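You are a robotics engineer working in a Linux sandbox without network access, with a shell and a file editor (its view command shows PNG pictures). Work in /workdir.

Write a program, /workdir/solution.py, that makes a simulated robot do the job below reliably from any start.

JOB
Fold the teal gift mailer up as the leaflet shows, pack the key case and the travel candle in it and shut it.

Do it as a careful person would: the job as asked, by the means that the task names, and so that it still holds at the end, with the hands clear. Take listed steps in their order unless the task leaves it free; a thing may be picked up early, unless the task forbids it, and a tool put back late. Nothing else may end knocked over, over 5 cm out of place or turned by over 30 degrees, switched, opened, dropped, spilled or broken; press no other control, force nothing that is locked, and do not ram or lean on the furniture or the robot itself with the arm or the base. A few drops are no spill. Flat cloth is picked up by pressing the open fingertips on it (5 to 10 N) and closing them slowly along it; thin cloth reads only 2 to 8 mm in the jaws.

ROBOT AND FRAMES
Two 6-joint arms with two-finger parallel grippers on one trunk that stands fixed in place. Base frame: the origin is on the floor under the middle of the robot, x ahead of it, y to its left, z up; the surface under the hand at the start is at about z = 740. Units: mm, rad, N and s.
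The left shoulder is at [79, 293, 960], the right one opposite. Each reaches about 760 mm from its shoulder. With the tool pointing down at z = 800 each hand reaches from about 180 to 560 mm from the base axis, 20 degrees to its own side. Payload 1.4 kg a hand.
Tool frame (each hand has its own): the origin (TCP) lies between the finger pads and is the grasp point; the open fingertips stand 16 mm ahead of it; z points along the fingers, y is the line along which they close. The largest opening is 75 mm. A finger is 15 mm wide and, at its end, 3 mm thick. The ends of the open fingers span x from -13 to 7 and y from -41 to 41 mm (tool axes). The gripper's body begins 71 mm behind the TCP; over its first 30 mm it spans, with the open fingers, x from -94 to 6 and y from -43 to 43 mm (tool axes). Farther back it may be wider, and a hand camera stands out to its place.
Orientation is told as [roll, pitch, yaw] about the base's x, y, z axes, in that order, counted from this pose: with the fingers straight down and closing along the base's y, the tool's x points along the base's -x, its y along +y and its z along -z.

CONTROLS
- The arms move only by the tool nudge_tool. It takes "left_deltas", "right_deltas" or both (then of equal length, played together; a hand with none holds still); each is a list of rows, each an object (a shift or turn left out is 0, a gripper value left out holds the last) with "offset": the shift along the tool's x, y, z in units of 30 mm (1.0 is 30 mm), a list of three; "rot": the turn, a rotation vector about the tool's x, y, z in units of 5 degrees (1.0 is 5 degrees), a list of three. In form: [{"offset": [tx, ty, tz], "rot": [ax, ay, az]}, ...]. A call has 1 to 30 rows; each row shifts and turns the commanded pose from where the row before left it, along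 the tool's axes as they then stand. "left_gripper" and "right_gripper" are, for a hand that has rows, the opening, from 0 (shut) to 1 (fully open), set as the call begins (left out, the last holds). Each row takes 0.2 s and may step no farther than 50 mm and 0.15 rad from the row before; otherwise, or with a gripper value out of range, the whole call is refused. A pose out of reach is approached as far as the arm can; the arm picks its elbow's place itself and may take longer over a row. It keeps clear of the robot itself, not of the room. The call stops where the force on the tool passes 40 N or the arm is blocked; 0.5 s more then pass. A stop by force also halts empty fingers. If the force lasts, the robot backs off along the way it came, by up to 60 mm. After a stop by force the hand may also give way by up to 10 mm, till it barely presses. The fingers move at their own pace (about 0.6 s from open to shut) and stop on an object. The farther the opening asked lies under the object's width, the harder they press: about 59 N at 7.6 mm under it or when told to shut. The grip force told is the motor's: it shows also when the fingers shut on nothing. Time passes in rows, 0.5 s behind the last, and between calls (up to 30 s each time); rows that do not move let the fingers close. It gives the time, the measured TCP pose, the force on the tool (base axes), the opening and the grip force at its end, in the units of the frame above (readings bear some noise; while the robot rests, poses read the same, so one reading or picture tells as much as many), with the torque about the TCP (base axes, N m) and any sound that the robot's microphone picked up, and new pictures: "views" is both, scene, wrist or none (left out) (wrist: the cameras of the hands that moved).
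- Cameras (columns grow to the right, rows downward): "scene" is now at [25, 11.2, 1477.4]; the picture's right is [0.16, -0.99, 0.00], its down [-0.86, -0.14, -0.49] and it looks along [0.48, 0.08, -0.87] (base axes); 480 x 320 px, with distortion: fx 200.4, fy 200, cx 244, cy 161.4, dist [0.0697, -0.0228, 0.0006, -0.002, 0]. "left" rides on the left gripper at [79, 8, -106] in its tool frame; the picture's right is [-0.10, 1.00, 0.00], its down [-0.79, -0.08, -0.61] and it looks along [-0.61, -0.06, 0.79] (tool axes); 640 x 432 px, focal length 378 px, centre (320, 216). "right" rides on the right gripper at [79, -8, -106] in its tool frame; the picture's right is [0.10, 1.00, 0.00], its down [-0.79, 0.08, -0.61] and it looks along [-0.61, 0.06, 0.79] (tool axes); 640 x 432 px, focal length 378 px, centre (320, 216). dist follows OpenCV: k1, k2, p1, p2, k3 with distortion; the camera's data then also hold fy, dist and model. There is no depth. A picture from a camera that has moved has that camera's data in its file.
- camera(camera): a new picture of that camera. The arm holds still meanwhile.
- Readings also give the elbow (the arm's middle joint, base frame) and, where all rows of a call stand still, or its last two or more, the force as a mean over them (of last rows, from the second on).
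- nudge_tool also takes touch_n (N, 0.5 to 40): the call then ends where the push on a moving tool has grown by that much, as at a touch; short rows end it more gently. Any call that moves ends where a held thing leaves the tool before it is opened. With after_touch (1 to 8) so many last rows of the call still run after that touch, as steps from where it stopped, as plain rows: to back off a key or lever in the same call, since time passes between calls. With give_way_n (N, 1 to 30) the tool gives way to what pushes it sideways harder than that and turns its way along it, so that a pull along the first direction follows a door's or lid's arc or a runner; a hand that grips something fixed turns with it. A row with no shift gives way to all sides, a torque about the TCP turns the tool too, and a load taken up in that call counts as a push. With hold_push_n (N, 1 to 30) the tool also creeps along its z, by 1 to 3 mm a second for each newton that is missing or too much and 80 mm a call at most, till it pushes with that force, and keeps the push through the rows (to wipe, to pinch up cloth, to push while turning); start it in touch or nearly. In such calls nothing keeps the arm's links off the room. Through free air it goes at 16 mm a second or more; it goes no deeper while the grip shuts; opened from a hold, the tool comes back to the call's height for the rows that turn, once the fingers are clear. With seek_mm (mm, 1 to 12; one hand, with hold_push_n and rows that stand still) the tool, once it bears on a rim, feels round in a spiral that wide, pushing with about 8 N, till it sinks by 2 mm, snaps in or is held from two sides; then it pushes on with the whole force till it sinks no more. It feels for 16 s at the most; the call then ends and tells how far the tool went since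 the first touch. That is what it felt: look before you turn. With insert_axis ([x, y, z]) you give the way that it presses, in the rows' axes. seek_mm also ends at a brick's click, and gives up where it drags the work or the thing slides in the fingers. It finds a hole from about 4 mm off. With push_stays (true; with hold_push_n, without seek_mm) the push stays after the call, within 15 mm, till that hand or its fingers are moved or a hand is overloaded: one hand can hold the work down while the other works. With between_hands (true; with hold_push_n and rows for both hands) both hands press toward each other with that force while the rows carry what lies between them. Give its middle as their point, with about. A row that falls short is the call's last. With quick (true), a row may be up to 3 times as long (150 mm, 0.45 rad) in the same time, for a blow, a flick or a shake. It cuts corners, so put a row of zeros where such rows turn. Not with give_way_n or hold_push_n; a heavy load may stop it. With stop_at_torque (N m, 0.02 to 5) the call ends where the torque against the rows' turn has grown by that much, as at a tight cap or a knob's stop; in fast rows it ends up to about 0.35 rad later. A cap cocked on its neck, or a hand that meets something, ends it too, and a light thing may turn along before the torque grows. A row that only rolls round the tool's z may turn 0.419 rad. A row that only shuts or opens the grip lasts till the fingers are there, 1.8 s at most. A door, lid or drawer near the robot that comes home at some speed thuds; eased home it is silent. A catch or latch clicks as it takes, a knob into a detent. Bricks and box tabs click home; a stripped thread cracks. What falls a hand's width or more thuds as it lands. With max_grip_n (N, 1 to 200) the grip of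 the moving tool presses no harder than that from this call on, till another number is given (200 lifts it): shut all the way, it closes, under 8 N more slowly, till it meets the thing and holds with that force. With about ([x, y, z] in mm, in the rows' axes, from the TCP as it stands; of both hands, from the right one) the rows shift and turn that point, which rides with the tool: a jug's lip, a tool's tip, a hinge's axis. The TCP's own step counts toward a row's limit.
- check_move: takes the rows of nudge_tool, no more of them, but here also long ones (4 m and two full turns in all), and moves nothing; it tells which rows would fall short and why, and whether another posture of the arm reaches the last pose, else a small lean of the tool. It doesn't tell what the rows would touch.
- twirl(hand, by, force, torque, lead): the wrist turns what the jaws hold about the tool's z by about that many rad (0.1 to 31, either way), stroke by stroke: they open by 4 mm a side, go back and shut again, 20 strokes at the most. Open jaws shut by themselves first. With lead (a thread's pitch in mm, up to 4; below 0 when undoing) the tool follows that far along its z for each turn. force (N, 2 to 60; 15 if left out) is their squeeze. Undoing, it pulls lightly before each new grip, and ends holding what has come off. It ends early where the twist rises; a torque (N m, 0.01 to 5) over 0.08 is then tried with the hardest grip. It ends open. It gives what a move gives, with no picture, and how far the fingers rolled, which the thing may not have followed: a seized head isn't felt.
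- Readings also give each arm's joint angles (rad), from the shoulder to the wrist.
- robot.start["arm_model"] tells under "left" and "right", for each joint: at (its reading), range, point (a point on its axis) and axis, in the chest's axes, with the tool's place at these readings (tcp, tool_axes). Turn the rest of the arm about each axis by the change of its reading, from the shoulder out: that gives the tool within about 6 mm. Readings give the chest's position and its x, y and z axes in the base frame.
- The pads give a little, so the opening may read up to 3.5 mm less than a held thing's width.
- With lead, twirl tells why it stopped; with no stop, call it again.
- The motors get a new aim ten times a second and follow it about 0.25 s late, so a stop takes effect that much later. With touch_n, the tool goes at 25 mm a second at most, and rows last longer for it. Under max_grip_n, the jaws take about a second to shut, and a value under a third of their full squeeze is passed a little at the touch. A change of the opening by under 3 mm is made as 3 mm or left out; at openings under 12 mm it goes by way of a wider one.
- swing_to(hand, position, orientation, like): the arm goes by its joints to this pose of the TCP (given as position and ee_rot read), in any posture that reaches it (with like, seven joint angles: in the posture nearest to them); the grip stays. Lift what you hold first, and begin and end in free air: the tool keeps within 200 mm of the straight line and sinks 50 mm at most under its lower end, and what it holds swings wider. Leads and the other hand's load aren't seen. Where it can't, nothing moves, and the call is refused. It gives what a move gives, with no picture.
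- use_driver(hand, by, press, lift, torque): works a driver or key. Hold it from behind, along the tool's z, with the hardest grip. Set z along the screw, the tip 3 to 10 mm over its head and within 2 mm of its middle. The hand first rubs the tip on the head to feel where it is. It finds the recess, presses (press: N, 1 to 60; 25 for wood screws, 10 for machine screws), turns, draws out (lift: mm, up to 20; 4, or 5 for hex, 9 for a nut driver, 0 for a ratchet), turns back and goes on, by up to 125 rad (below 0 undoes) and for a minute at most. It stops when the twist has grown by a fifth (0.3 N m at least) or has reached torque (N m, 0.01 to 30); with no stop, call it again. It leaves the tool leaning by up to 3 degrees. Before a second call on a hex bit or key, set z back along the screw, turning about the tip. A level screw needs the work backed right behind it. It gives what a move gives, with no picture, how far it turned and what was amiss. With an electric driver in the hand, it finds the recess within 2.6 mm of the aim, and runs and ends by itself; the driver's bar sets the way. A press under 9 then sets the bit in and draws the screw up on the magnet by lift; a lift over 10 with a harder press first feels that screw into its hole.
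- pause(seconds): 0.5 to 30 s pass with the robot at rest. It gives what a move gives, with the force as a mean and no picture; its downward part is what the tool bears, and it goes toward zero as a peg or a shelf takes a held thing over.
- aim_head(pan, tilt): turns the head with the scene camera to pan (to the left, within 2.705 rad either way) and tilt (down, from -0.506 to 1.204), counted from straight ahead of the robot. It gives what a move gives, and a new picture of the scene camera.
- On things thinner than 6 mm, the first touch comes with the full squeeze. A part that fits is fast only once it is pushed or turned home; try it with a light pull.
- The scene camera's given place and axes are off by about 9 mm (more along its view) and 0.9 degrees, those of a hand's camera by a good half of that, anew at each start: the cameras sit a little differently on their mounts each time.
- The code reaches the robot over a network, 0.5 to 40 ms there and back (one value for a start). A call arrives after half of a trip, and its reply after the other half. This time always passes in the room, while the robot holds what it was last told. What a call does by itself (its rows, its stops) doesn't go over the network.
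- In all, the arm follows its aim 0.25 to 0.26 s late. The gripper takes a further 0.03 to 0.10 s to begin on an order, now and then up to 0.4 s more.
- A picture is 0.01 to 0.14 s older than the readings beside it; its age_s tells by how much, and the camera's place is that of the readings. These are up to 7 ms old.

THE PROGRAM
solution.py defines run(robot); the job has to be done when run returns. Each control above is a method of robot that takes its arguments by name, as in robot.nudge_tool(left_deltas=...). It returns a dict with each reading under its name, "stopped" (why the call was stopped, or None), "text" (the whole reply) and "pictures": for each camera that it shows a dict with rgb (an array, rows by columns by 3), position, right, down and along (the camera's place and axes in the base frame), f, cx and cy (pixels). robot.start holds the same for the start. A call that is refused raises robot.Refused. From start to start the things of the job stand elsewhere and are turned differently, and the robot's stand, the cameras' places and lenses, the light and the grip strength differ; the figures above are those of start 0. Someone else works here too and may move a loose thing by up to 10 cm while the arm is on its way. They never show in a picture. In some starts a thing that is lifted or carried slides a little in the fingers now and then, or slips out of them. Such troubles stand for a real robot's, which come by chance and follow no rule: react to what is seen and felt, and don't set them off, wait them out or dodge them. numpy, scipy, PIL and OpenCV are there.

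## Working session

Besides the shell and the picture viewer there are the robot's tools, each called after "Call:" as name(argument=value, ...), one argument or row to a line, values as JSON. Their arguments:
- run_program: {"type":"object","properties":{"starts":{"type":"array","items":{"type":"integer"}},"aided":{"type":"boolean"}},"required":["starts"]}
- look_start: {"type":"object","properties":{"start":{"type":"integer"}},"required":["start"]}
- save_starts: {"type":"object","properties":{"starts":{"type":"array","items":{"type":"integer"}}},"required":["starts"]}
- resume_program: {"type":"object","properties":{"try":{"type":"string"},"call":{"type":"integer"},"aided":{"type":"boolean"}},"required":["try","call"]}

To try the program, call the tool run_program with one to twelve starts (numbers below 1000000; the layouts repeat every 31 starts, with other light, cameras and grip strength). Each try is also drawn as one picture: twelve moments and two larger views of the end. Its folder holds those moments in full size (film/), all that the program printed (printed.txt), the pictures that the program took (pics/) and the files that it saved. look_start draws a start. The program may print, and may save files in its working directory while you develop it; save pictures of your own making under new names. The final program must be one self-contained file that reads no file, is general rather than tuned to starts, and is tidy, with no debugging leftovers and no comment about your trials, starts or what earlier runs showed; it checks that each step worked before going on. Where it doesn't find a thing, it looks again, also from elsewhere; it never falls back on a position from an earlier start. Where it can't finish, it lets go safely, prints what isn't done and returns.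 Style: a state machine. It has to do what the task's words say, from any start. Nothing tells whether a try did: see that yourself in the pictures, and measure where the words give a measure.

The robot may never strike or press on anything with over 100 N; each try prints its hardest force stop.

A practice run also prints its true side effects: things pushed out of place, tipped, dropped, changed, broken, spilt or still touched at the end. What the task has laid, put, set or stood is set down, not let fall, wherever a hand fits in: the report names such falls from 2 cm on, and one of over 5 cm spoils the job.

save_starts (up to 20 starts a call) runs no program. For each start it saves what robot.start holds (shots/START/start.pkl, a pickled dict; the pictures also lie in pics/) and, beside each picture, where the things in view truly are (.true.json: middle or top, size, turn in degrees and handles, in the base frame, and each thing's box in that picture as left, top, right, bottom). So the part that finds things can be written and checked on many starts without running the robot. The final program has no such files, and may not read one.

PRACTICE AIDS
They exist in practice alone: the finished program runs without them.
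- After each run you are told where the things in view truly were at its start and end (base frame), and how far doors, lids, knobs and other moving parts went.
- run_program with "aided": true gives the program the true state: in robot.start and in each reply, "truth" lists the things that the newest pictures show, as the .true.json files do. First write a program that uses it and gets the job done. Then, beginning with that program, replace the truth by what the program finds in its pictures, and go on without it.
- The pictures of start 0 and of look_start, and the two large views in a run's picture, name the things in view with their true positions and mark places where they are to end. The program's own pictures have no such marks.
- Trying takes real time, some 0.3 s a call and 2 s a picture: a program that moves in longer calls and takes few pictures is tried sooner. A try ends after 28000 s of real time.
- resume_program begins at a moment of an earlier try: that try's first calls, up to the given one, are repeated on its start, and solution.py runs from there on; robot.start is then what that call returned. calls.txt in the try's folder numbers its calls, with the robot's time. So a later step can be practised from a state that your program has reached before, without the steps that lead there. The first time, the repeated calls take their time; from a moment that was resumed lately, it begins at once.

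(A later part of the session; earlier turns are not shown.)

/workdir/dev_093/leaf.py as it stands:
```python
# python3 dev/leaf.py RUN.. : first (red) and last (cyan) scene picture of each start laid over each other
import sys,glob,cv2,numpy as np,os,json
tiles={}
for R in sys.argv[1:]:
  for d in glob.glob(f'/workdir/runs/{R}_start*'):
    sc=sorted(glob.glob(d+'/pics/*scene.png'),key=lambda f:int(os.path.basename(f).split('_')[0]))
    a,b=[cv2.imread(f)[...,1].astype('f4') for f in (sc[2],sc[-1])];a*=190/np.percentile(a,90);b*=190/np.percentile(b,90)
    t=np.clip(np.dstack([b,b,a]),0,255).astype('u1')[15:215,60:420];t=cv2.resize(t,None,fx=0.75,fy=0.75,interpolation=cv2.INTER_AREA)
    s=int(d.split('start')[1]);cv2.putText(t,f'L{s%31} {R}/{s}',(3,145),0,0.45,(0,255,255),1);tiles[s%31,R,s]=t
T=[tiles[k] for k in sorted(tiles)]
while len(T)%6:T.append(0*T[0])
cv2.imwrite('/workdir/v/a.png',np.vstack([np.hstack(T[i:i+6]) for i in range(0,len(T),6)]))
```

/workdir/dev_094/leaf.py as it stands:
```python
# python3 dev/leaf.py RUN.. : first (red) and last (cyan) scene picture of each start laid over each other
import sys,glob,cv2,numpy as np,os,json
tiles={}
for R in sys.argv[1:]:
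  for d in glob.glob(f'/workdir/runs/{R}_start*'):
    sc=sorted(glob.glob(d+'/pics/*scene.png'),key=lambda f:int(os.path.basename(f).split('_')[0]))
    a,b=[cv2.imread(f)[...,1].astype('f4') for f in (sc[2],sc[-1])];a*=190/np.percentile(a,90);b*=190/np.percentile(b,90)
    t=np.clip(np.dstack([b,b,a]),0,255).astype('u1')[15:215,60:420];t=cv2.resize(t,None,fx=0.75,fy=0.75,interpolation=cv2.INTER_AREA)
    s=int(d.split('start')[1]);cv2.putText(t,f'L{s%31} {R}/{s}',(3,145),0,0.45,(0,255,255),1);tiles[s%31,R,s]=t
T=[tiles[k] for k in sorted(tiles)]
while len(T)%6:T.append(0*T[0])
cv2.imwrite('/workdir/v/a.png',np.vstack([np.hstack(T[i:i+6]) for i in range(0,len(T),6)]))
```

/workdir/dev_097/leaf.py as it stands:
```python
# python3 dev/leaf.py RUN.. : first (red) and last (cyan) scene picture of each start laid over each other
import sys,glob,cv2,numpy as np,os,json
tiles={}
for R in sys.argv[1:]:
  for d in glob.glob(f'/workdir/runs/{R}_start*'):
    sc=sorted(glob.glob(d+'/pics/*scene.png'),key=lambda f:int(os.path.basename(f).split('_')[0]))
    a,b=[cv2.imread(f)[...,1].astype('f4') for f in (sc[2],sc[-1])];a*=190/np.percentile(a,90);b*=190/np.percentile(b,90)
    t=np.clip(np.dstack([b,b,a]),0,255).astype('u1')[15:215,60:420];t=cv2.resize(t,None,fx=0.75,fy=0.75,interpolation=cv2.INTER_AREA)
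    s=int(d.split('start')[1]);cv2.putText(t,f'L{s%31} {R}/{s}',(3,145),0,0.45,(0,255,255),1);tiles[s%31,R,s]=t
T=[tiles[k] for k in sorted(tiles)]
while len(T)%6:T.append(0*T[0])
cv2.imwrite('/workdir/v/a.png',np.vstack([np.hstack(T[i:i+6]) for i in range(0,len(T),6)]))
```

Call:
run_program(
  starts=[112,113,114,115,116,117,118,119,120,121,122,123],
)

```text
start 112: the program ran to its end; ended at 860 s after 475 calls; force stops 0; side effects: none; picture: runs/099_start112/film.png
truly, at the start (base frame, mm): teal gift mailer middle [397.0, -67.0, 741.0], turned -107.0 degrees; key case middle [350.0, 156.0, 748.0], turned 95.0 degrees; teal gift mailer inside top [400.0, -68.0, 743.0], turned -107.0 degrees; travel candle middle [213.0, -180.0, 749.0], turned -44.0 degrees; teal gift mailer right front ear middle [290.0, -147.0, 741.0], turned to -0.0 degrees (shut 90.0, open 0.0); teal gift mailer right outer wall middle [363.0, -180.0, 741.0], turned to -0.0 degrees (shut 90.0, open 0.0); teal gift mailer right wall top middle [354.0, -211.0, 741.0], turned to -0.0 degrees (shut 90.0, open 0.0); teal gift mailer right inner wall middle [345.0, -242.0, 741.0], turned to -0.0 degrees (shut 90.0, open 0.0); teal gift mailer front wall middle [319.0, -44.0, 741.0], turned to 0.0 degrees (shut 90.0, open 0.0); teal gift mailer right back ear middle [442.0, -192.0, 741.0], turned to 0.0 degrees (shut 90.0, open 0.0); teal gift mailer back wall middle [474.0, -90.0, 741.0], turned to -0.0 degrees (shut 90.0, open 0.0); teal gift mailer left front ear middle [351.0, 59.0, 741.0], turned to -0.0 degrees (shut 90.0, open 0.0); teal gift mailer right lid wing middle [523.0, -207.0, 741.0], turned to 0.0 degrees (shut 90.0, open 0.0); teal gift mailer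 left outer wall middle [430.0, 46.0, 741.0], turned to -0.0 degrees (shut 90.0, open 0.0); teal gift mailer lid middle [550.0, -112.0, 741.0], turned to -0.0 degrees (shut 90.0, open 0.0); teal gift mailer left back ear middle [503.0, 14.0, 741.0], turned to 0.0 degrees (shut 90.0, open 0.0)
truly, at the end (base frame, mm): key case middle [406.0, 61.0, 751.0], turned -178.0 degrees; teal gift mailer left wall top middle [403.0, 117.0, 801.0], turned to 90.0 degrees (shut 90.0, open 0.0)
truly, parts that move: teal gift mailer right front ear turns from 90 (shut) to 0 (open) degrees: -0 at the start, -5.7 to 157.1 on the way, 89.4 at the end; teal gift mailer right outer wall turns from 90 (shut) to 0 (open) degrees: -0 at the start, -0.1 to 90.4 on the way, 89.5 at the end; teal gift mailer right wall top turns from 90 (shut) to 0 (open) degrees: -0 at the start, -0 to 99.2 on the way, 92.7 at the end; teal gift mailer right inner wall turns from 90 (shut) to 0 (open) degrees: -0 at the start, -0 to 107.7 on the way, 86.6 at the end; teal gift mailer front wall turns from 90 (shut) to 0 (open) degrees: 0 at the start, 0 to 137.6 on the way, 89.2 at the end; teal gift mailer right back ear turns from 90 (shut) to 0 (open) degrees: 0 at the start, -4.3 to 146.5 on the way, 89.4 at the end; teal gift mailer back wall turns from 90 (shut) to 0 (open) degrees: -0 at the start, -0 to 137.6 on the way, 91.3 at the end; teal gift mailer left front ear turns from 90 (shut) to 0 (open) degrees: -0 at the start, -5.7 to 156 on the way, 89.4 at the end
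moving the items out of the way: left hand out of reach, approached as far as the arm can: row 4 (row 4: the arm would meet the robot's body; short by 6.0 mm
rolling in the left wall: the side wall's tab is not in its slot
packing the candle and the key case: the fingers have come down on the travel candle
The mailer is folded, packed and shut.

start 113: the program ran to its end; ended at 731 s after 385 calls; force stops 0; side effects: none; picture: runs/099_start113/film.png
truly, at the start (base frame, mm): teal gift mailer middle [420.0, -180.0, 741.0], turned -25.0 degrees; key case middle [422.0, 357.0, 748.0], turned -34.0 degrees; teal gift mailer inside top [421.0, -176.0, 743.0], turned -25.0 degrees; travel candle middle [521.0, -372.0, 749.0], turned -1.0 degrees; teal gift mailer front wall middle [386.0, -253.0, 741.0], turned to 0.0 degrees (shut 90.0, open 0.0); teal gift mailer right front ear middle [483.0, -297.0, 741.0], turned to -0.0 degrees (shut 90.0, open 0.0); teal gift mailer left front ear middle [289.0, -206.0, 741.0], turned to -0.0 degrees (shut 90.0, open 0.0)
truly, at the end (base frame, mm): teal gift mailer middle [393.0, 18.0, 741.0], turned -92.0 degrees; key case middle [392.0, 49.0, 751.0], turned -2.0 degrees; teal gift mailer left wall top middle [396.0, 103.0, 800.0], turned to 92.5 degrees (shut 90.0, open 0.0)
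truly, parts that move: teal gift mailer front wall turns from 90 (shut) to 0 (open) degrees: 0 at the start, 0 to 140.4 on the way, 89.2 at the end; teal gift mailer right front ear turns from 90 (shut) to 0 (open) degrees: -0 at the start, -11.7 to 150.5 on the way, 89.4 at the end; teal gift mailer left front ear turns from 90 (shut) to 0 (open) degrees: -0 at the start, -11.7 to 148.8 on the way, 89.4 at the end; teal gift mailer right outer wall turns from 90 (shut) to 0 (open) degrees: -0 at the start, -0 to 90.4 on the way, 89.5 at the end; teal gift mailer left outer wall turns from 90 (shut) to 0 (open) degrees: -0 at the start, -0 to 90.4 on the way, 89.5 at the end; teal gift mailer right wall top turns from 90 (shut) to 0 (open) degrees: -0 at the start, -0.1 to 99.3 on the way, 92.5 at the end; teal gift mailer right inner wall turns from 90 (shut) to 0 (open) degrees: -0 at the start, -0 to 108.3 on the way, 86.8 at the end; teal gift mailer left wall top turns from 90 (shut) to 0 (open) degrees: -0 at the start, -0 to 98.2 on the way, 92.5 at the end
The mailer is folded, packed and shut.

start 114: the program ran to its end; ended at 717 s after 370 calls; force stops 0; side effects: none; picture: runs/099_start114/film.png
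truly, at the start (base frame, mm): teal gift mailer middle [431.0, -227.0, 741.0], turned 85.0 degrees; key case middle [420.0, 171.0, 748.0], turned 92.0 degrees; teal gift mailer inside top [427.0, -226.0, 743.0], turned 85.0 degrees; travel candle middle [278.0, -389.0, 749.0], turned 53.0 degrees; teal gift mailer left back ear middle [342.0, -326.0, 741.0], turned to 0.0 degrees (shut 90.0, open 0.0); teal gift mailer right lid wing middle [280.0, -114.0, 741.0], turned to 0.0 degrees (shut 90.0, open 0.0); teal gift mailer left lid wing middle [262.0, -310.0, 741.0], turned to 0.0 degrees (shut 90.0, open 0.0); teal gift mailer left outer wall middle [420.0, -344.0, 741.0], turned to -0.0 degrees (shut 90.0, open 0.0); teal gift mailer left wall top middle [417.0, -377.0, 741.0], turned to -0.0 degrees (shut 90.0, open 0.0); teal gift mailer back wall middle [350.0, -219.0, 741.0], turned to -0.0 degrees (shut 90.0, open 0.0); teal gift mailer right back ear middle [362.0, -112.0, 741.0], turned to 0.0 degrees (shut 90.0, open 0.0); teal gift mailer left inner wall middle [414.0, -409.0, 741.0], turned to -0.0 degrees (shut 90.0, open 0.0); teal gift mailer lid middle [271.0, -212.0, 741.0], turned to -0.0 degrees (shut 90.0, open 0.0); teal gift mailer right inner wall middle [448.0, -45.0, 741.0], turned to -0.0 degrees (shut 90.0, open 0.0); teal gift mailer right wall top middle [445.0, -77.0, 741.0], turned to -0.0 degrees (shut 90.0, open 0.0); teal gift mailer left front ear middle [500.0, -341.0, 741.0], turned to -0.0 degrees (shut 90.0, open 0.0)
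truly, at the end (base frame, mm): key case middle [404.0, 59.0, 751.0], turned 177.0 degrees; teal gift mailer left wall top middle [404.0, 115.0, 800.0], turned to 92.5 degrees (shut 90.0, open 0.0)
truly, parts that move: teal gift mailer left back ear turns from 90 (shut) to 0 (open) degrees: 0 at the start, -1.2 to 138.6 on the way, 89.5 at the end; teal gift mailer right lid wing turns from 90 (shut) to 0 (open) degrees: 0 at the start, -0.4 to 172 on the way, 96.3 at the end; teal gift mailer left lid wing turns from 90 (shut) to 0 (open) degrees: 0 at the start, -0.5 to 170.8 on the way, 95.3 at the end; teal gift mailer left outer wall turns from 90 (shut) to 0 (open) degrees: -0 at the start, -0 to 90.4 on the way, 89.6 at the end; teal gift mailer left wall top turns from 90 (shut) to 0 (open) degrees: -0 at the start, -0 to 98 on the way, 92.5 at the end; teal gift mailer back wall turns from 90 (shut) to 0 (open) degrees: -0 at the start, -0 to 137.8 on the way, 91.2 at the end; teal gift mailer right back ear turns from 90 (shut) to 0 (open) degrees: 0 at the start, -4.5 to 146.5 on the way, 89.4 at the end; teal gift mailer left inner wall turns from 90 (shut) to 0 (open) degrees: -0 at the start, -0 to 109.2 on the way, 86.8 at the end
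The mailer is folded, packed and shut.

start 115: the program ran to its end; ended at 704 s after 367 calls; force stops 0; side effects: none; picture: runs/099_start115/film.png
truly, at the start (base frame, mm): teal gift mailer middle [536.0, -111.0, 741.0], turned 125.0 degrees; key case middle [554.0, 137.0, 748.0], turned 115.0 degrees; teal gift mailer inside top [533.0, -114.0, 743.0], turned 125.0 degrees; travel candle middle [564.0, -412.0, 749.0], turned 74.0 degrees; teal gift mailer tuck flap middle [344.0, -249.0, 741.0], turned to -0.0 degrees (shut 90.0, open 0.0); teal gift mailer left lid wing middle [462.0, -285.0, 741.0], turned to 0.0 degrees (shut 90.0, open 0.0)
truly, at the end (base frame, mm): key case middle [390.0, 42.0, 751.0], turned -180.0 degrees; teal gift mailer left wall top middle [395.0, 98.0, 800.0], turned to 93.3 degrees (shut 90.0, open 0.0)
truly, parts that move: teal gift mailer tuck flap turns from 90 (shut) to 0 (open) degrees: -0 at the start, -0 to 126.8 on the way, 88.2 at the end; teal gift mailer left lid wing turns from 90 (shut) to 0 (open) degrees: 0 at the start, -1 to 162.9 on the way, 92.1 at the end; teal gift mailer lid turns from 90 (shut) to 0 (open) degrees: -0 at the start, -6.6 to 91.4 on the way, 91.4 at the end; teal gift mailer left back ear turns from 90 (shut) to 0 (open) degrees: 0 at the start, -1.2 to 147.5 on the way, 89.5 at the end; teal gift mailer back wall turns from 90 (shut) to 0 (open) degrees: -0 at the start, -0 to 137.8 on the way, 91.3 at the end; teal gift mailer right lid wing turns from 90 (shut) to 0 (open) degrees: 0 at the start, -0.2 to 161.6 on the way, 90 at the end; teal gift mailer left outer wall turns from 90 (shut) to 0 (open) degrees: -0 at the start, -0 to 90.5 on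 the way, 89.5 at the end; teal gift mailer right back ear turns from 90 (shut) to 0 (open) degrees: 0 at the start, -4.7 to 144.2 on the way, 89.4 at the end
The mailer is folded, packed and shut.

start 116: the program ran to its end; ended at 726 s after 380 calls; force stops 0; side effects: none; picture: runs/099_start116/film.png
truly, at the start (base frame, mm): teal gift mailer middle [513.0, -48.0, 741.0], turned 49.0 degrees; key case middle [422.0, 293.0, 748.0], turned -88.0 degrees; teal gift mailer inside top [510.0, -46.0, 743.0], turned 49.0 degrees; travel candle middle [692.0, -271.0, 749.0], turned 175.0 degrees; teal gift mailer tuck flap middle [335.0, 107.0, 741.0], turned to -0.0 degrees (shut 90.0, open 0.0); teal gift mailer lid middle [392.0, 57.0, 741.0], turned to -0.0 degrees (shut 90.0, open 0.0); teal gift mailer left lid wing middle [327.0, -17.0, 741.0], turned to 0.0 degrees (shut 90.0, open 0.0); teal gift mailer right lid wing middle [457.0, 131.0, 741.0], turned to 0.0 degrees (shut 90.0, open 0.0); teal gift mailer back wall middle [452.0, 5.0, 741.0], turned to -0.0 degrees (shut 90.0, open 0.0); teal gift mailer left back ear middle [382.0, -77.0, 741.0], turned to 0.0 degrees (shut 90.0, open 0.0); teal gift mailer right back ear middle [524.0, 85.0, 741.0], turned to 0.0 degrees (shut 90.0, open 0.0); teal gift mailer left outer wall middle [435.0, -137.0, 741.0], turned to -0.0 degrees (shut 90.0, open 0.0); teal gift mailer right outer wall middle [591.0, 40.0, 741.0], turned to -0.0 degrees (shut 90.0, open 0.0); teal gift mailer left wall top middle [413.0, -162.0, 741.0], turned to -0.0 degrees (shut 90.0, open 0.0); teal gift mailer right wall top middle [612.0, 65.0, 741.0], turned to -0.0 degrees (shut 90.0, open 0.0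); teal gift mailer left inner wall middle [392.0, -186.0, 741.0], turned to -0.0 degrees (shut 90.0, open 0.0)
truly, at the end (base frame, mm): teal gift mailer middle [411.0, 15.0, 741.0], turned -91.0 degrees; key case middle [414.0, 44.0, 751.0], turned -1.0 degrees
truly, parts that move: teal gift mailer tuck flap turns from 90 (shut) to 0 (open) degrees: -0 at the start, -0 to 124.6 on the way, 88.2 at the end; teal gift mailer lid turns from 90 (shut) to 0 (open) degrees: -0 at the start, -6.8 to 91.4 on the way, 91.4 at the end; teal gift mailer left lid wing turns from 90 (shut) to 0 (open) degrees: 0 at the start, -0.8 to 164.8 on the way, 92.3 at the end; teal gift mailer right lid wing turns from 90 (shut) to 0 (open) degrees: 0 at the start, -0.7 to 167.6 on the way, 93.7 at the end; teal gift mailer back wall turns from 90 (shut) to 0 (open) degrees: -0 at the start, -0 to 137.9 on the way, 91.3 at the end; teal gift mailer left back ear turns from 90 (shut) to 0 (open) degrees: 0 at the start, -1.1 to 144.7 on the way, 89.5 at the end; teal gift mailer right back ear turns from 90 (shut) to 0 (open) degrees: 0 at the start, -4.8 to 144.3 on the way, 89.4 at the end; teal gift mailer left outer wall turns from 90 (shut) to 0 (open) degrees: -0 at the start, -0 to 90.4 on the way, 89.5 at the end
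The mailer is folded, packed and shut.

start 117: the program ran to its end; ended at 743 s after 392 calls; force stops 0; side effects: none; picture: runs/099_start117/film.png
truly, at the start (base frame, mm): teal gift mailer middle [471.0, 25.0, 741.0], turned 54.0 degrees; key case middle [372.0, 422.0, 748.0], turned -69.0 degrees; teal gift mailer inside top [467.0, 27.0, 743.0], turned 54.0 degrees; travel candle middle [553.0, -159.0, 749.0], turned 131.0 degrees; teal gift mailer tuck flap middle [279.0, 162.0, 741.0], turned to -0.0 degrees (shut 90.0, open 0.0); teal gift mailer lid middle [340.0, 118.0, 741.0], turned to -0.0 degrees (shut 90.0, open 0.0); teal gift mailer left lid wing middle [283.0, 38.0, 741.0], turned to 0.0 degrees (shut 90.0, open 0.0); teal gift mailer right lid wing middle [397.0, 198.0, 741.0], turned to 0.0 degrees (shut 90.0, open 0.0); teal gift mailer back wall middle [405.0, 72.0, 741.0], turned to -0.0 degrees (shut 90.0, open 0.0); teal gift mailer left back ear middle [343.0, -16.0, 741.0], turned to 0.0 degrees (shut 90.0, open 0.0); teal gift mailer right back ear middle [469.0, 158.0, 741.0], turned to 0.0 degrees (shut 90.0, open 0.0); teal gift mailer left outer wall middle [402.0, -71.0, 741.0], turned to -0.0 degrees (shut 90.0, open 0.0); teal gift mailer right outer wall middle [539.0, 121.0, 741.0], turned to -0.0 degrees (shut 90.0, open 0.0); teal gift mailer left wall top middle [383.0, -98.0, 741.0], turned to -0.0 degrees (shut 90.0, open 0.0); teal gift mailer right wall top middle [559.0, 147.0, 741.0], turned to -0.0 degrees (shut 90.0, open 0.0); teal gift mailer left inner wall middle [364.0, -124.0, 741.0], turned to -0.0 degrees (shut 90.0, open 0.0)
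truly, at the end (base frame, mm): key case middle [397.0, 44.0, 751.0], turned -1.0 degrees; teal gift mailer left wall top middle [400.0, 103.0, 800.0], turned to 93.5 degrees (shut 90.0, open 0.0)
truly, parts that move: teal gift mailer tuck flap turns from 90 (shut) to 0 (open) degrees: -0 at the start, -0 to 120.9 on the way, 88.1 at the end; teal gift mailer lid turns from 90 (shut) to 0 (open) degrees: -0 at the start, -7.2 to 91.5 on the way, 91.5 at the end; teal gift mailer left lid wing turns from 90 (shut) to 0 (open) degrees: 0 at the start, -0.9 to 172 on the way, 96.5 at the end; teal gift mailer right lid wing turns from 90 (shut) to 0 (open) degrees: 0 at the start, -0.7 to 171.1 on the way, 95.7 at the end; teal gift mailer back wall turns from 90 (shut) to 0 (open) degrees: -0 at the start, -0 to 137.8 on the way, 91.2 at the end; teal gift mailer left back ear turns from 90 (shut) to 0 (open) degrees: 0 at the start, -1.1 to 143 on the way, 89.5 at the end; teal gift mailer right back ear turns from 90 (shut) to 0 (open) degrees: 0 at the start, -4.6 to 145.4 on the way, 89.4 at the end; teal gift mailer left outer wall turns from 90 (shut) to 0 (open) degrees: -0 at the start, -0 to 90.4 on the way, 89.5 at the end
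packing the candle and the key case: the travel candle is no longer there
The mailer is folded, packed and shut.

start 118: the program ran to its end; ended at 703 s after 371 calls; force stops 0; side effects: none; picture: runs/099_start118/film.png
truly, at the start (base frame, mm): teal gift mailer middle [412.0, 60.0, 741.0], turned -114.0 degrees; key case middle [410.0, 409.0, 748.0], turned -144.0 degrees; teal gift mailer inside top [416.0, 58.0, 743.0], turned -114.0 degrees; travel candle middle [449.0, -161.0, 749.0], turned -26.0 degrees; teal gift mailer left front ear middle [383.0, 190.0, 741.0], turned to -0.0 degrees (shut 90.0, open 0.0); teal gift mailer left wall top middle [474.0, 198.0, 741.0], turned to -0.0 degrees (shut 90.0, open 0.0); teal gift mailer left outer wall middle [460.0, 168.0, 741.0], turned to -0.0 degrees (shut 90.0, open 0.0); teal gift mailer left inner wall middle [487.0, 227.0, 741.0], turned to -0.0 degrees (shut 90.0, open 0.0); teal gift mailer front wall middle [338.0, 93.0, 741.0], turned to 0.0 degrees (shut 90.0, open 0.0); teal gift mailer left back ear middle [529.0, 125.0, 741.0], turned to 0.0 degrees (shut 90.0, open 0.0); teal gift mailer right front ear middle [296.0, -6.0, 741.0], turned to -0.0 degrees (shut 90.0, open 0.0); teal gift mailer back wall middle [486.0, 27.0, 741.0], turned to -0.0 degrees (shut 90.0, open 0.0); teal gift mailer right outer wall middle [364.0, -48.0, 741.0], turned to -0.0 degrees (shut 90.0, open 0.0); teal gift mailer left lid wing middle [599.0, 84.0, 741.0], turned to 0.0 degrees (shut 90.0, open 0.0); teal gift mailer right wall top middle [351.0, -78.0, 741.0], turned to -0.0 degrees (shut 90.0, open 0.0); teal gift mailer right back ear middle [441.0, -71.0, 741.0],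 turned to 0.0 degrees (shut 90.0, open 0.0)
truly, at the end (base frame, mm): key case middle [408.0, 46.0, 751.0], turned 180.0 degrees
truly, parts that move: teal gift mailer left front ear turns from 90 (shut) to 0 (open) degrees: -0 at the start, -9 to 151.9 on the way, 89.4 at the end; teal gift mailer left wall top turns from 90 (shut) to 0 (open) degrees: -0 at the start, -0.1 to 94.6 on the way, 93.4 at the end; teal gift mailer left outer wall turns from 90 (shut) to 0 (open) degrees: -0 at the start, -0 to 90.5 on the way, 89.5 at the end; teal gift mailer left inner wall turns from 90 (shut) to 0 (open) degrees: -0 at the start, -0 to 106.6 on the way, 85.9 at the end; teal gift mailer front wall turns from 90 (shut) to 0 (open) degrees: 0 at the start, 0 to 139.2 on the way, 89.2 at the end; teal gift mailer left back ear turns from 90 (shut) to 0 (open) degrees: 0 at the start, -1.2 to 142.4 on the way, 89.5 at the end; teal gift mailer right front ear turns from 90 (shut) to 0 (open) degrees: -0 at the start, -9 to 156.5 on the way, 89.4 at the end; teal gift mailer back wall turns from 90 (shut) to 0 (open) degrees: -0 at the start, -0 to 137.9 on the way, 91.3 at the end
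The mailer is folded, packed and shut.

start 119: the program ran to its end; ended at 764 s after 416 calls; force stops 0; side effects: none; picture: runs/099_start119/film.png
truly, at the start (base frame, mm): teal gift mailer middle [465.0, -1.0, 741.0], turned -113.0 degrees; key case middle [340.0, 155.0, 748.0], turned -98.0 degrees; teal gift mailer inside top [468.0, -2.0, 743.0], turned -113.0 degrees; travel candle middle [472.0, -269.0, 749.0], turned 50.0 degrees; teal gift mailer right inner wall middle [394.0, -169.0, 741.0], turned to -0.0 degrees (shut 90.0, open 0.0); teal gift mailer right wall top middle [406.0, -140.0, 741.0], turned to -0.0 degrees (shut 90.0, open 0.0); teal gift mailer left front ear middle [433.0, 129.0, 741.0], turned to -0.0 degrees (shut 90.0, open 0.0); teal gift mailer left inner wall middle [535.0, 168.0, 741.0], turned to -0.0 degrees (shut 90.0, open 0.0)
truly, at the end (base frame, mm): key case middle [400.0, 47.0, 751.0], turned 0.0 degrees; teal gift mailer left wall top middle [400.0, 104.0, 800.0], turned to 91.1 degrees (shut 90.0, open 0.0)
truly, parts that move: teal gift mailer right inner wall turns from 90 (shut) to 0 (open) degrees: -0 at the start, -0 to 108.3 on the way, 85.4 at the end; teal gift mailer right wall top turns from 90 (shut) to 0 (open) degrees: -0 at the start, -0 to 99.4 on the way, 93.9 at the end; teal gift mailer left front ear turns from 90 (shut) to 0 (open) degrees: -0 at the start, -10 to 153.2 on the way, 89.4 at the end; teal gift mailer left inner wall turns from 90 (shut) to 0 (open) degrees: -0 at the start, -0 to 112.3 on the way, 88.2 at the end; teal gift mailer right outer wall turns from 90 (shut) to 0 (open) degrees: -0 at the start, -0.1 to 90.4 on the way, 89.5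 at the end; teal gift mailer right back ear turns from 90 (shut) to 0 (open) degrees: 0 at the start, -4.4 to 142.1 on the way, 89.4 at the end; teal gift mailer left wall top turns from 90 (shut) to 0 (open) degrees: -0 at the start, -0 to 96.4 on the way, 91.1 at the end; teal gift mailer left outer wall turns from 90 (shut) to 0 (open) degrees: -0 at the start, -0 to 90.5 on the way, 89.5 at the end
moving the items out of the way: the travel candle is no longer there
The mailer is folded, packed and shut.

start 120: the program ran to its end; ended at 727 s after 385 calls; force stops 0; side effects: none; picture: runs/099_start120/film.png
truly, at the start (base frame, mm): teal gift mailer middle [418.0, 71.0, 741.0], turned 44.0 degrees; key case middle [492.0, 348.0, 748.0], turned -175.0 degrees; teal gift mailer inside top [416.0, 74.0, 743.0], turned 44.0 degrees; travel candle middle [543.0, -194.0, 749.0], turned 22.0 degrees; teal gift mailer tuck flap middle [253.0, 240.0, 741.0], turned to -0.0 degrees (shut 90.0, open 0.0); teal gift mailer right lid wing middle [377.0, 255.0, 741.0], turned to 0.0 degrees (shut 90.0, open 0.0); teal gift mailer lid middle [306.0, 186.0, 741.0], turned to -0.0 degrees (shut 90.0, open 0.0); teal gift mailer right back ear middle [440.0, 203.0, 741.0], turned to 0.0 degrees (shut 90.0, open 0.0); teal gift mailer left inner wall middle [288.0, -56.0, 741.0], turned to -0.0 degrees (shut 90.0, open 0.0)
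truly, at the end (base frame, mm): key case middle [412.0, 48.0, 751.0], turned 178.0 degrees; teal gift mailer left wall top middle [408.0, 106.0, 800.0], turned to 93.4 degrees (shut 90.0, open 0.0)
truly, parts that move: teal gift mailer tuck flap turns from 90 (shut) to 0 (open) degrees: -0 at the start, -0 to 124.1 on the way, 88.2 at the end; teal gift mailer right lid wing turns from 90 (shut) to 0 (open) degrees: 0 at the start, -0.4 to 172 on the way, 96.7 at the end; teal gift mailer lid turns from 90 (shut) to 0 (open) degrees: -0 at the start, -8.1 to 91.4 on the way, 91.4 at the end; teal gift mailer right back ear turns from 90 (shut) to 0 (open) degrees: 0 at the start, -4.8 to 139.4 on the way, 89.4 at the end; teal gift mailer left inner wall turns from 90 (shut) to 0 (open) degrees: -0 at the start, -0 to 109 on the way, 85.9 at the end; teal gift mailer back wall turns from 90 (shut) to 0 (open) degrees: -0 at the start, -0 to 137.9 on the way, 91.3 at the end; teal gift mailer left lid wing turns from 90 (shut) to 0 (open) degrees: 0 at the start, -0.6 to 172 on the way, 96 at the end; teal gift mailer right wall top turns from 90 (shut) to 0 (open) degrees: -0 at the start, -0 to 99.3 on the way, 93.6 at the end
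The mailer is folded, packed and shut.

start 121: the program ran to its end; ended at 753 s after 408 calls; force stops 1, the hardest at 40 N; side effects: none; picture: runs/099_start121/film.png
truly, at the start (base frame, mm): teal gift mailer middle [408.0, -56.0, 741.0], turned -57.0 degrees; key case middle [485.0, 287.0, 748.0], turned -150.0 degrees; teal gift mailer inside top [412.0, -54.0, 743.0], turned -57.0 degrees; travel candle middle [629.0, -212.0, 749.0], turned 74.0 degrees; teal gift mailer left inner wall middle [309.0, 97.0, 741.0], turned to -0.0 degrees (shut 90.0, open 0.0); teal gift mailer left wall top middle [326.0, 71.0, 741.0], turned to -0.0 degrees (shut 90.0, open 0.0); teal gift mailer left outer wall middle [344.0, 43.0, 741.0], turned to -0.0 degrees (shut 90.0, open 0.0); teal gift mailer left back ear middle [416.0, 78.0, 741.0], turned to 0.0 degrees (shut 90.0, open 0.0); teal gift mailer left front ear middle [283.0, -9.0, 741.0], turned to -0.0 degrees (shut 90.0, open 0.0); teal gift mailer left lid wing middle [489.0, 114.0, 741.0], turned to 0.0 degrees (shut 90.0, open 0.0); teal gift mailer back wall middle [476.0, -12.0, 741.0], turned to -0.0 degrees (shut 90.0, open 0.0); teal gift mailer front wall middle [341.0, -100.0, 741.0], turned to 0.0 degrees (shut 90.0, open 0.0); teal gift mailer lid middle [543.0, 32.0, 741.0], turned to -0.0 degrees (shut 90.0, open 0.0); teal gift mailer tuck flap middle [606.0, 73.0, 741.0], turned to -0.0 degrees (shut 90.0, open 0.0); teal gift mailer right back ear middle [534.0, -103.0, 741.0], turned to 0.0 degrees (shut 90.0, open 0.0); teal gift mailer right outer wall middle [473.0, -155.0, 741.0], turned to -0.0 degrees (shut 90.0, open 0.0)
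truly, at the end (base frame, mm): key case middle [403.0, 50.0, 751.0], turned -179.0 degrees; teal gift mailer left wall top middle [398.0, 106.0, 801.0], turned to 90.2 degrees (shut 90.0, open 0.0)
truly, parts that move: teal gift mailer left inner wall turns from 90 (shut) to 0 (open) degrees: -0 at the start, -0 to 116.4 on the way, 89.1 at the end; teal gift mailer left wall top turns from 90 (shut) to 0 (open) degrees: -0 at the start, -0 to 98.1 on the way, 90.2 at the end; teal gift mailer left outer wall turns from 90 (shut) to 0 (open) degrees: -0 at the start, -0 to 90.4 on the way, 89.5 at the end; teal gift mailer left back ear turns from 90 (shut) to 0 (open) degrees: 0 at the start, -1.1 to 141.8 on the way, 89.5 at the end; teal gift mailer left front ear turns from 90 (shut) to 0 (open) degrees: -0 at the start, -11 to 149.7 on the way, 89.4 at the end; teal gift mailer left lid wing turns from 90 (shut) to 0 (open) degrees: 0 at the start, 0 to 172 on the way, 96.4 at the end; teal gift mailer back wall turns from 90 (shut) to 0 (open) degrees: -0 at the start, -0 to 138 on the way, 91.3 at the end; teal gift mailer front wall turns from 90 (shut) to 0 (open) degrees: 0 at the start, 0 to 140.1 on the way, 89.2 at the end
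laying the blank straight: stopped in row 21 (left hand): the force on the tool passed its limit at 40 N (the readings are from after the stop); the commanded pose is now the measured one
The mailer is folded, packed and shut.

start 122: the program ran to its end; ended at 756 s after 413 calls; force stops 0; side effects: none; picture: runs/099_start122/film.png
truly, at the start (base frame, mm): teal gift mailer middle [440.0, 5.0, 741.0], turned 9.0 degrees; key case middle [272.0, 291.0, 748.0], turned 137.0 degrees; teal gift mailer inside top [440.0, 9.0, 743.0], turned 9.0 degrees; travel candle middle [431.0, -344.0, 749.0], turned -137.0 degrees; teal gift mailer left lid wing middle [318.0, 149.0, 741.0], turned to 0.0 degrees (shut 90.0, open 0.0); teal gift mailer left back ear middle [322.0, 67.0, 741.0], turned to 0.0 degrees (shut 90.0, open 0.0); teal gift mailer left front ear middle [346.0, -90.0, 741.0], turned to -0.0 degrees (shut 90.0, open 0.0); teal gift mailer lid middle [416.0, 164.0, 741.0], turned to -0.0 degrees (shut 90.0, open 0.0); teal gift mailer back wall middle [428.0, 85.0, 741.0], turned to -0.0 degrees (shut 90.0, open 0.0); teal gift mailer left outer wall middle [324.0, -13.0, 741.0], turned to -0.0 degrees (shut 90.0, open 0.0); teal gift mailer left wall top middle [291.0, -18.0, 741.0], turned to -0.0 degrees (shut 90.0, open 0.0); teal gift mailer left inner wall middle [259.0, -23.0, 741.0], turned to -0.0 degrees (shut 90.0, open 0.0); teal gift mailer front wall middle [452.0, -75.0, 741.0], turned to 0.0 degrees (shut 90.0, open 0.0); teal gift mailer tuck flap middle [404.0, 238.0, 741.0], turned to -0.0 degrees (shut 90.0, open 0.0); teal gift mailer right lid wing middle [513.0, 179.0, 741.0], turned to 0.0 degrees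 (shut 90.0, open 0.0); teal gift mailer right back ear middle [534.0, 100.0, 741.0], turned to 0.0 degrees (shut 90.0, open 0.0)
truly, at the end (base frame, mm): key case middle [398.0, 49.0, 751.0], turned -180.0 degrees; teal gift mailer left wall top middle [398.0, 105.0, 800.0], turned to 93.1 degrees (shut 90.0, open 0.0)
truly, parts that move: teal gift mailer left lid wing turns from 90 (shut) to 0 (open) degrees: 0 at the start, -0.3 to 165.5 on the way, 92.5 at the end; teal gift mailer left back ear turns from 90 (shut) to 0 (open) degrees: 0 at the start, -1.1 to 143.8 on the way, 89.5 at the end; teal gift mailer left front ear turns from 90 (shut) to 0 (open) degrees: -0 at the start, -11.3 to 151.5 on the way, 89.4 at the end; teal gift mailer lid turns from 90 (shut) to 0 (open) degrees: -0 at the start, -6.4 to 91.4 on the way, 91.4 at the end; teal gift mailer back wall turns from 90 (shut) to 0 (open) degrees: -0 at the start, -0 to 138 on the way, 91.3 at the end; teal gift mailer left outer wall turns from 90 (shut) to 0 (open) degrees: -0 at the start, -0 to 90.5 on the way, 89.5 at the end; teal gift mailer left wall top turns from 90 (shut) to 0 (open) degrees: -0 at the start, -0.1 to 97.3 on the way, 93.1 at the end; teal gift mailer left inner wall turns from 90 (shut) to 0 (open) degrees: -0 at the start, -0 to 109.4 on the way, 86.2 at the end
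The mailer is folded, packed and shut.

start 123: the program ran to its end; ended at 717 s after 371 calls; force stops 0; side effects: none; picture: runs/099_start123/film.png
truly, at the start (base frame, mm): teal gift mailer middle [298.0, 89.0, 741.0], turned -82.0 degrees; key case middle [438.0, 314.0, 748.0], turned -31.0 degrees; teal gift mailer inside top [302.0, 89.0, 743.0], turned -82.0 degrees; travel candle middle [312.0, -157.0, 749.0], turned -17.0 degrees; teal gift mailer right wall top middle [319.0, -61.0, 741.0], turned to -0.0 degrees (shut 90.0, open 0.0); teal gift mailer right front ear middle [234.0, -29.0, 741.0], turned to -0.0 degrees (shut 90.0, open 0.0); teal gift mailer right outer wall middle [315.0, -28.0, 741.0], turned to -0.0 degrees (shut 90.0, open 0.0); teal gift mailer right inner wall middle [324.0, -92.0, 741.0], turned to -0.0 degrees (shut 90.0, open 0.0); teal gift mailer right back ear middle [392.0, -6.0, 741.0], turned to 0.0 degrees (shut 90.0, open 0.0); teal gift mailer front wall middle [218.0, 77.0, 741.0], turned to 0.0 degrees (shut 90.0, open 0.0); teal gift mailer left outer wall middle [281.0, 205.0, 741.0], turned to -0.0 degrees (shut 90.0, open 0.0); teal gift mailer back wall middle [378.0, 100.0, 741.0], turned to -0.0 degrees (shut 90.0, open 0.0); teal gift mailer left wall top middle [276.0, 238.0, 741.0], turned to -0.0 degrees (shut 90.0, open 0.0); teal gift mailer left front ear middle [204.0, 184.0, 741.0], turned to -0.0 degrees (shut 90.0, open 0.0); teal gift mailer left inner wall middle [272.0, 270.0, 741.0], turned to -0.0 degrees (shut 90.0, open 0.0); teal gift mailer left back ear middle [361.0, 206.0, 741.0], turned to 0.0 degrees (shut 90.0, open 0.0)
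truly, at the end (base frame, mm): teal gift mailer middle [409.0, 23.0, 741.0], turned -91.0 degrees; key case middle [409.0, 52.0, 751.0], turned -1.0 degrees; teal gift mailer left wall top middle [411.0, 108.0, 800.0], turned to 93.3 degrees (shut 90.0, open 0.0)
truly, parts that move: teal gift mailer right wall top turns from 90 (shut) to 0 (open) degrees: -0 at the start, -0.1 to 99.2 on the way, 93.4 at the end; teal gift mailer right front ear turns from 90 (shut) to 0 (open) degrees: -0 at the start, -10 to 148.1 on the way, 89.4 at the end; teal gift mailer right outer wall turns from 90 (shut) to 0 (open) degrees: -0 at the start, -0 to 90.4 on the way, 89.5 at the end; teal gift mailer right inner wall turns from 90 (shut) to 0 (open) degrees: -0 at the start, -0 to 106.9 on the way, 85.9 at the end; teal gift mailer right back ear turns from 90 (shut) to 0 (open) degrees: 0 at the start, -4.6 to 143.4 on the way, 89.4 at the end; teal gift mailer front wall turns from 90 (shut) to 0 (open) degrees: 0 at the start, 0 to 139.6 on the way, 89.2 at the end; teal gift mailer left outer wall turns from 90 (shut) to 0 (open) degrees: -0 at the start, -0 to 90.5 on the way, 89.5 at the end; teal gift mailer back wall turns from 90 (shut) to 0 (open) degrees: -0 at the start, -0 to 137.8 on the way, 91.2 at the end
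The mailer is folded, packed and shut.
```

```bash
cd /workdir; cat dev/ends.py; python3 dev/ends.py 099; python3 dev/leaf.py 099; ls runs/099_start112 runs/099_start112/film
```

```text
# python3 dev/ends.py RUN : for each start the box just after packing and at the end (scene camera), and the last side view
import sys,glob,cv2,numpy as np,os
tiles=[]
for d in sorted(glob.glob(f'/workdir/runs/{sys.argv[1]}_start*'),key=lambda d:int(d.split('start')[1])):
    fs=sorted(glob.glob(d+'/pics/*.png'),key=lambda f:int(os.path.basename(f).split('_')[0]))
    sc=[f for f in fs if 'scene' in f];hand=[f for f in fs if 'right' in os.path.basename(f)]
    before=[f for f in sc if fs.index(f)<fs.index(hand[-2])][-1]
    row=[cv2.resize(cv2.imread(f)[120:240,185:305],(190,190),interpolation=cv2.INTER_CUBIC) for f in (before,sc[-1])]
    row.append(cv2.resize(cv2.imread(hand[-1])[30:330,170:470],(190,190),interpolation=cv2.INTER_AREA))
    t=np.hstack(row);t=(255*(t/255.)**0.65).astype('u1');cv2.putText(t,d.split('start')[1],(3,14),0,0.5,(0,0,255),1);tiles.append(t)
while len(tiles)%3:tiles.append(0*tiles[0])
cv2.imwrite('/workdir/v/ends.png',np.vstack([np.hstack(tiles[i:i+3]) for i in range(0,len(tiles),3)]))
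runs/099_start112:
calls.txt
film
film.png
pics
printed.txt
solution.py

runs/099_start112/film:
00_0s.png
01_61s.png
02_137s.png
03_313s.png
04_405s.png
05_532s.png
06_631s.png
07_645s.png
08_676s.png
09_711s.png
10_770s.png
11_860s.png
```

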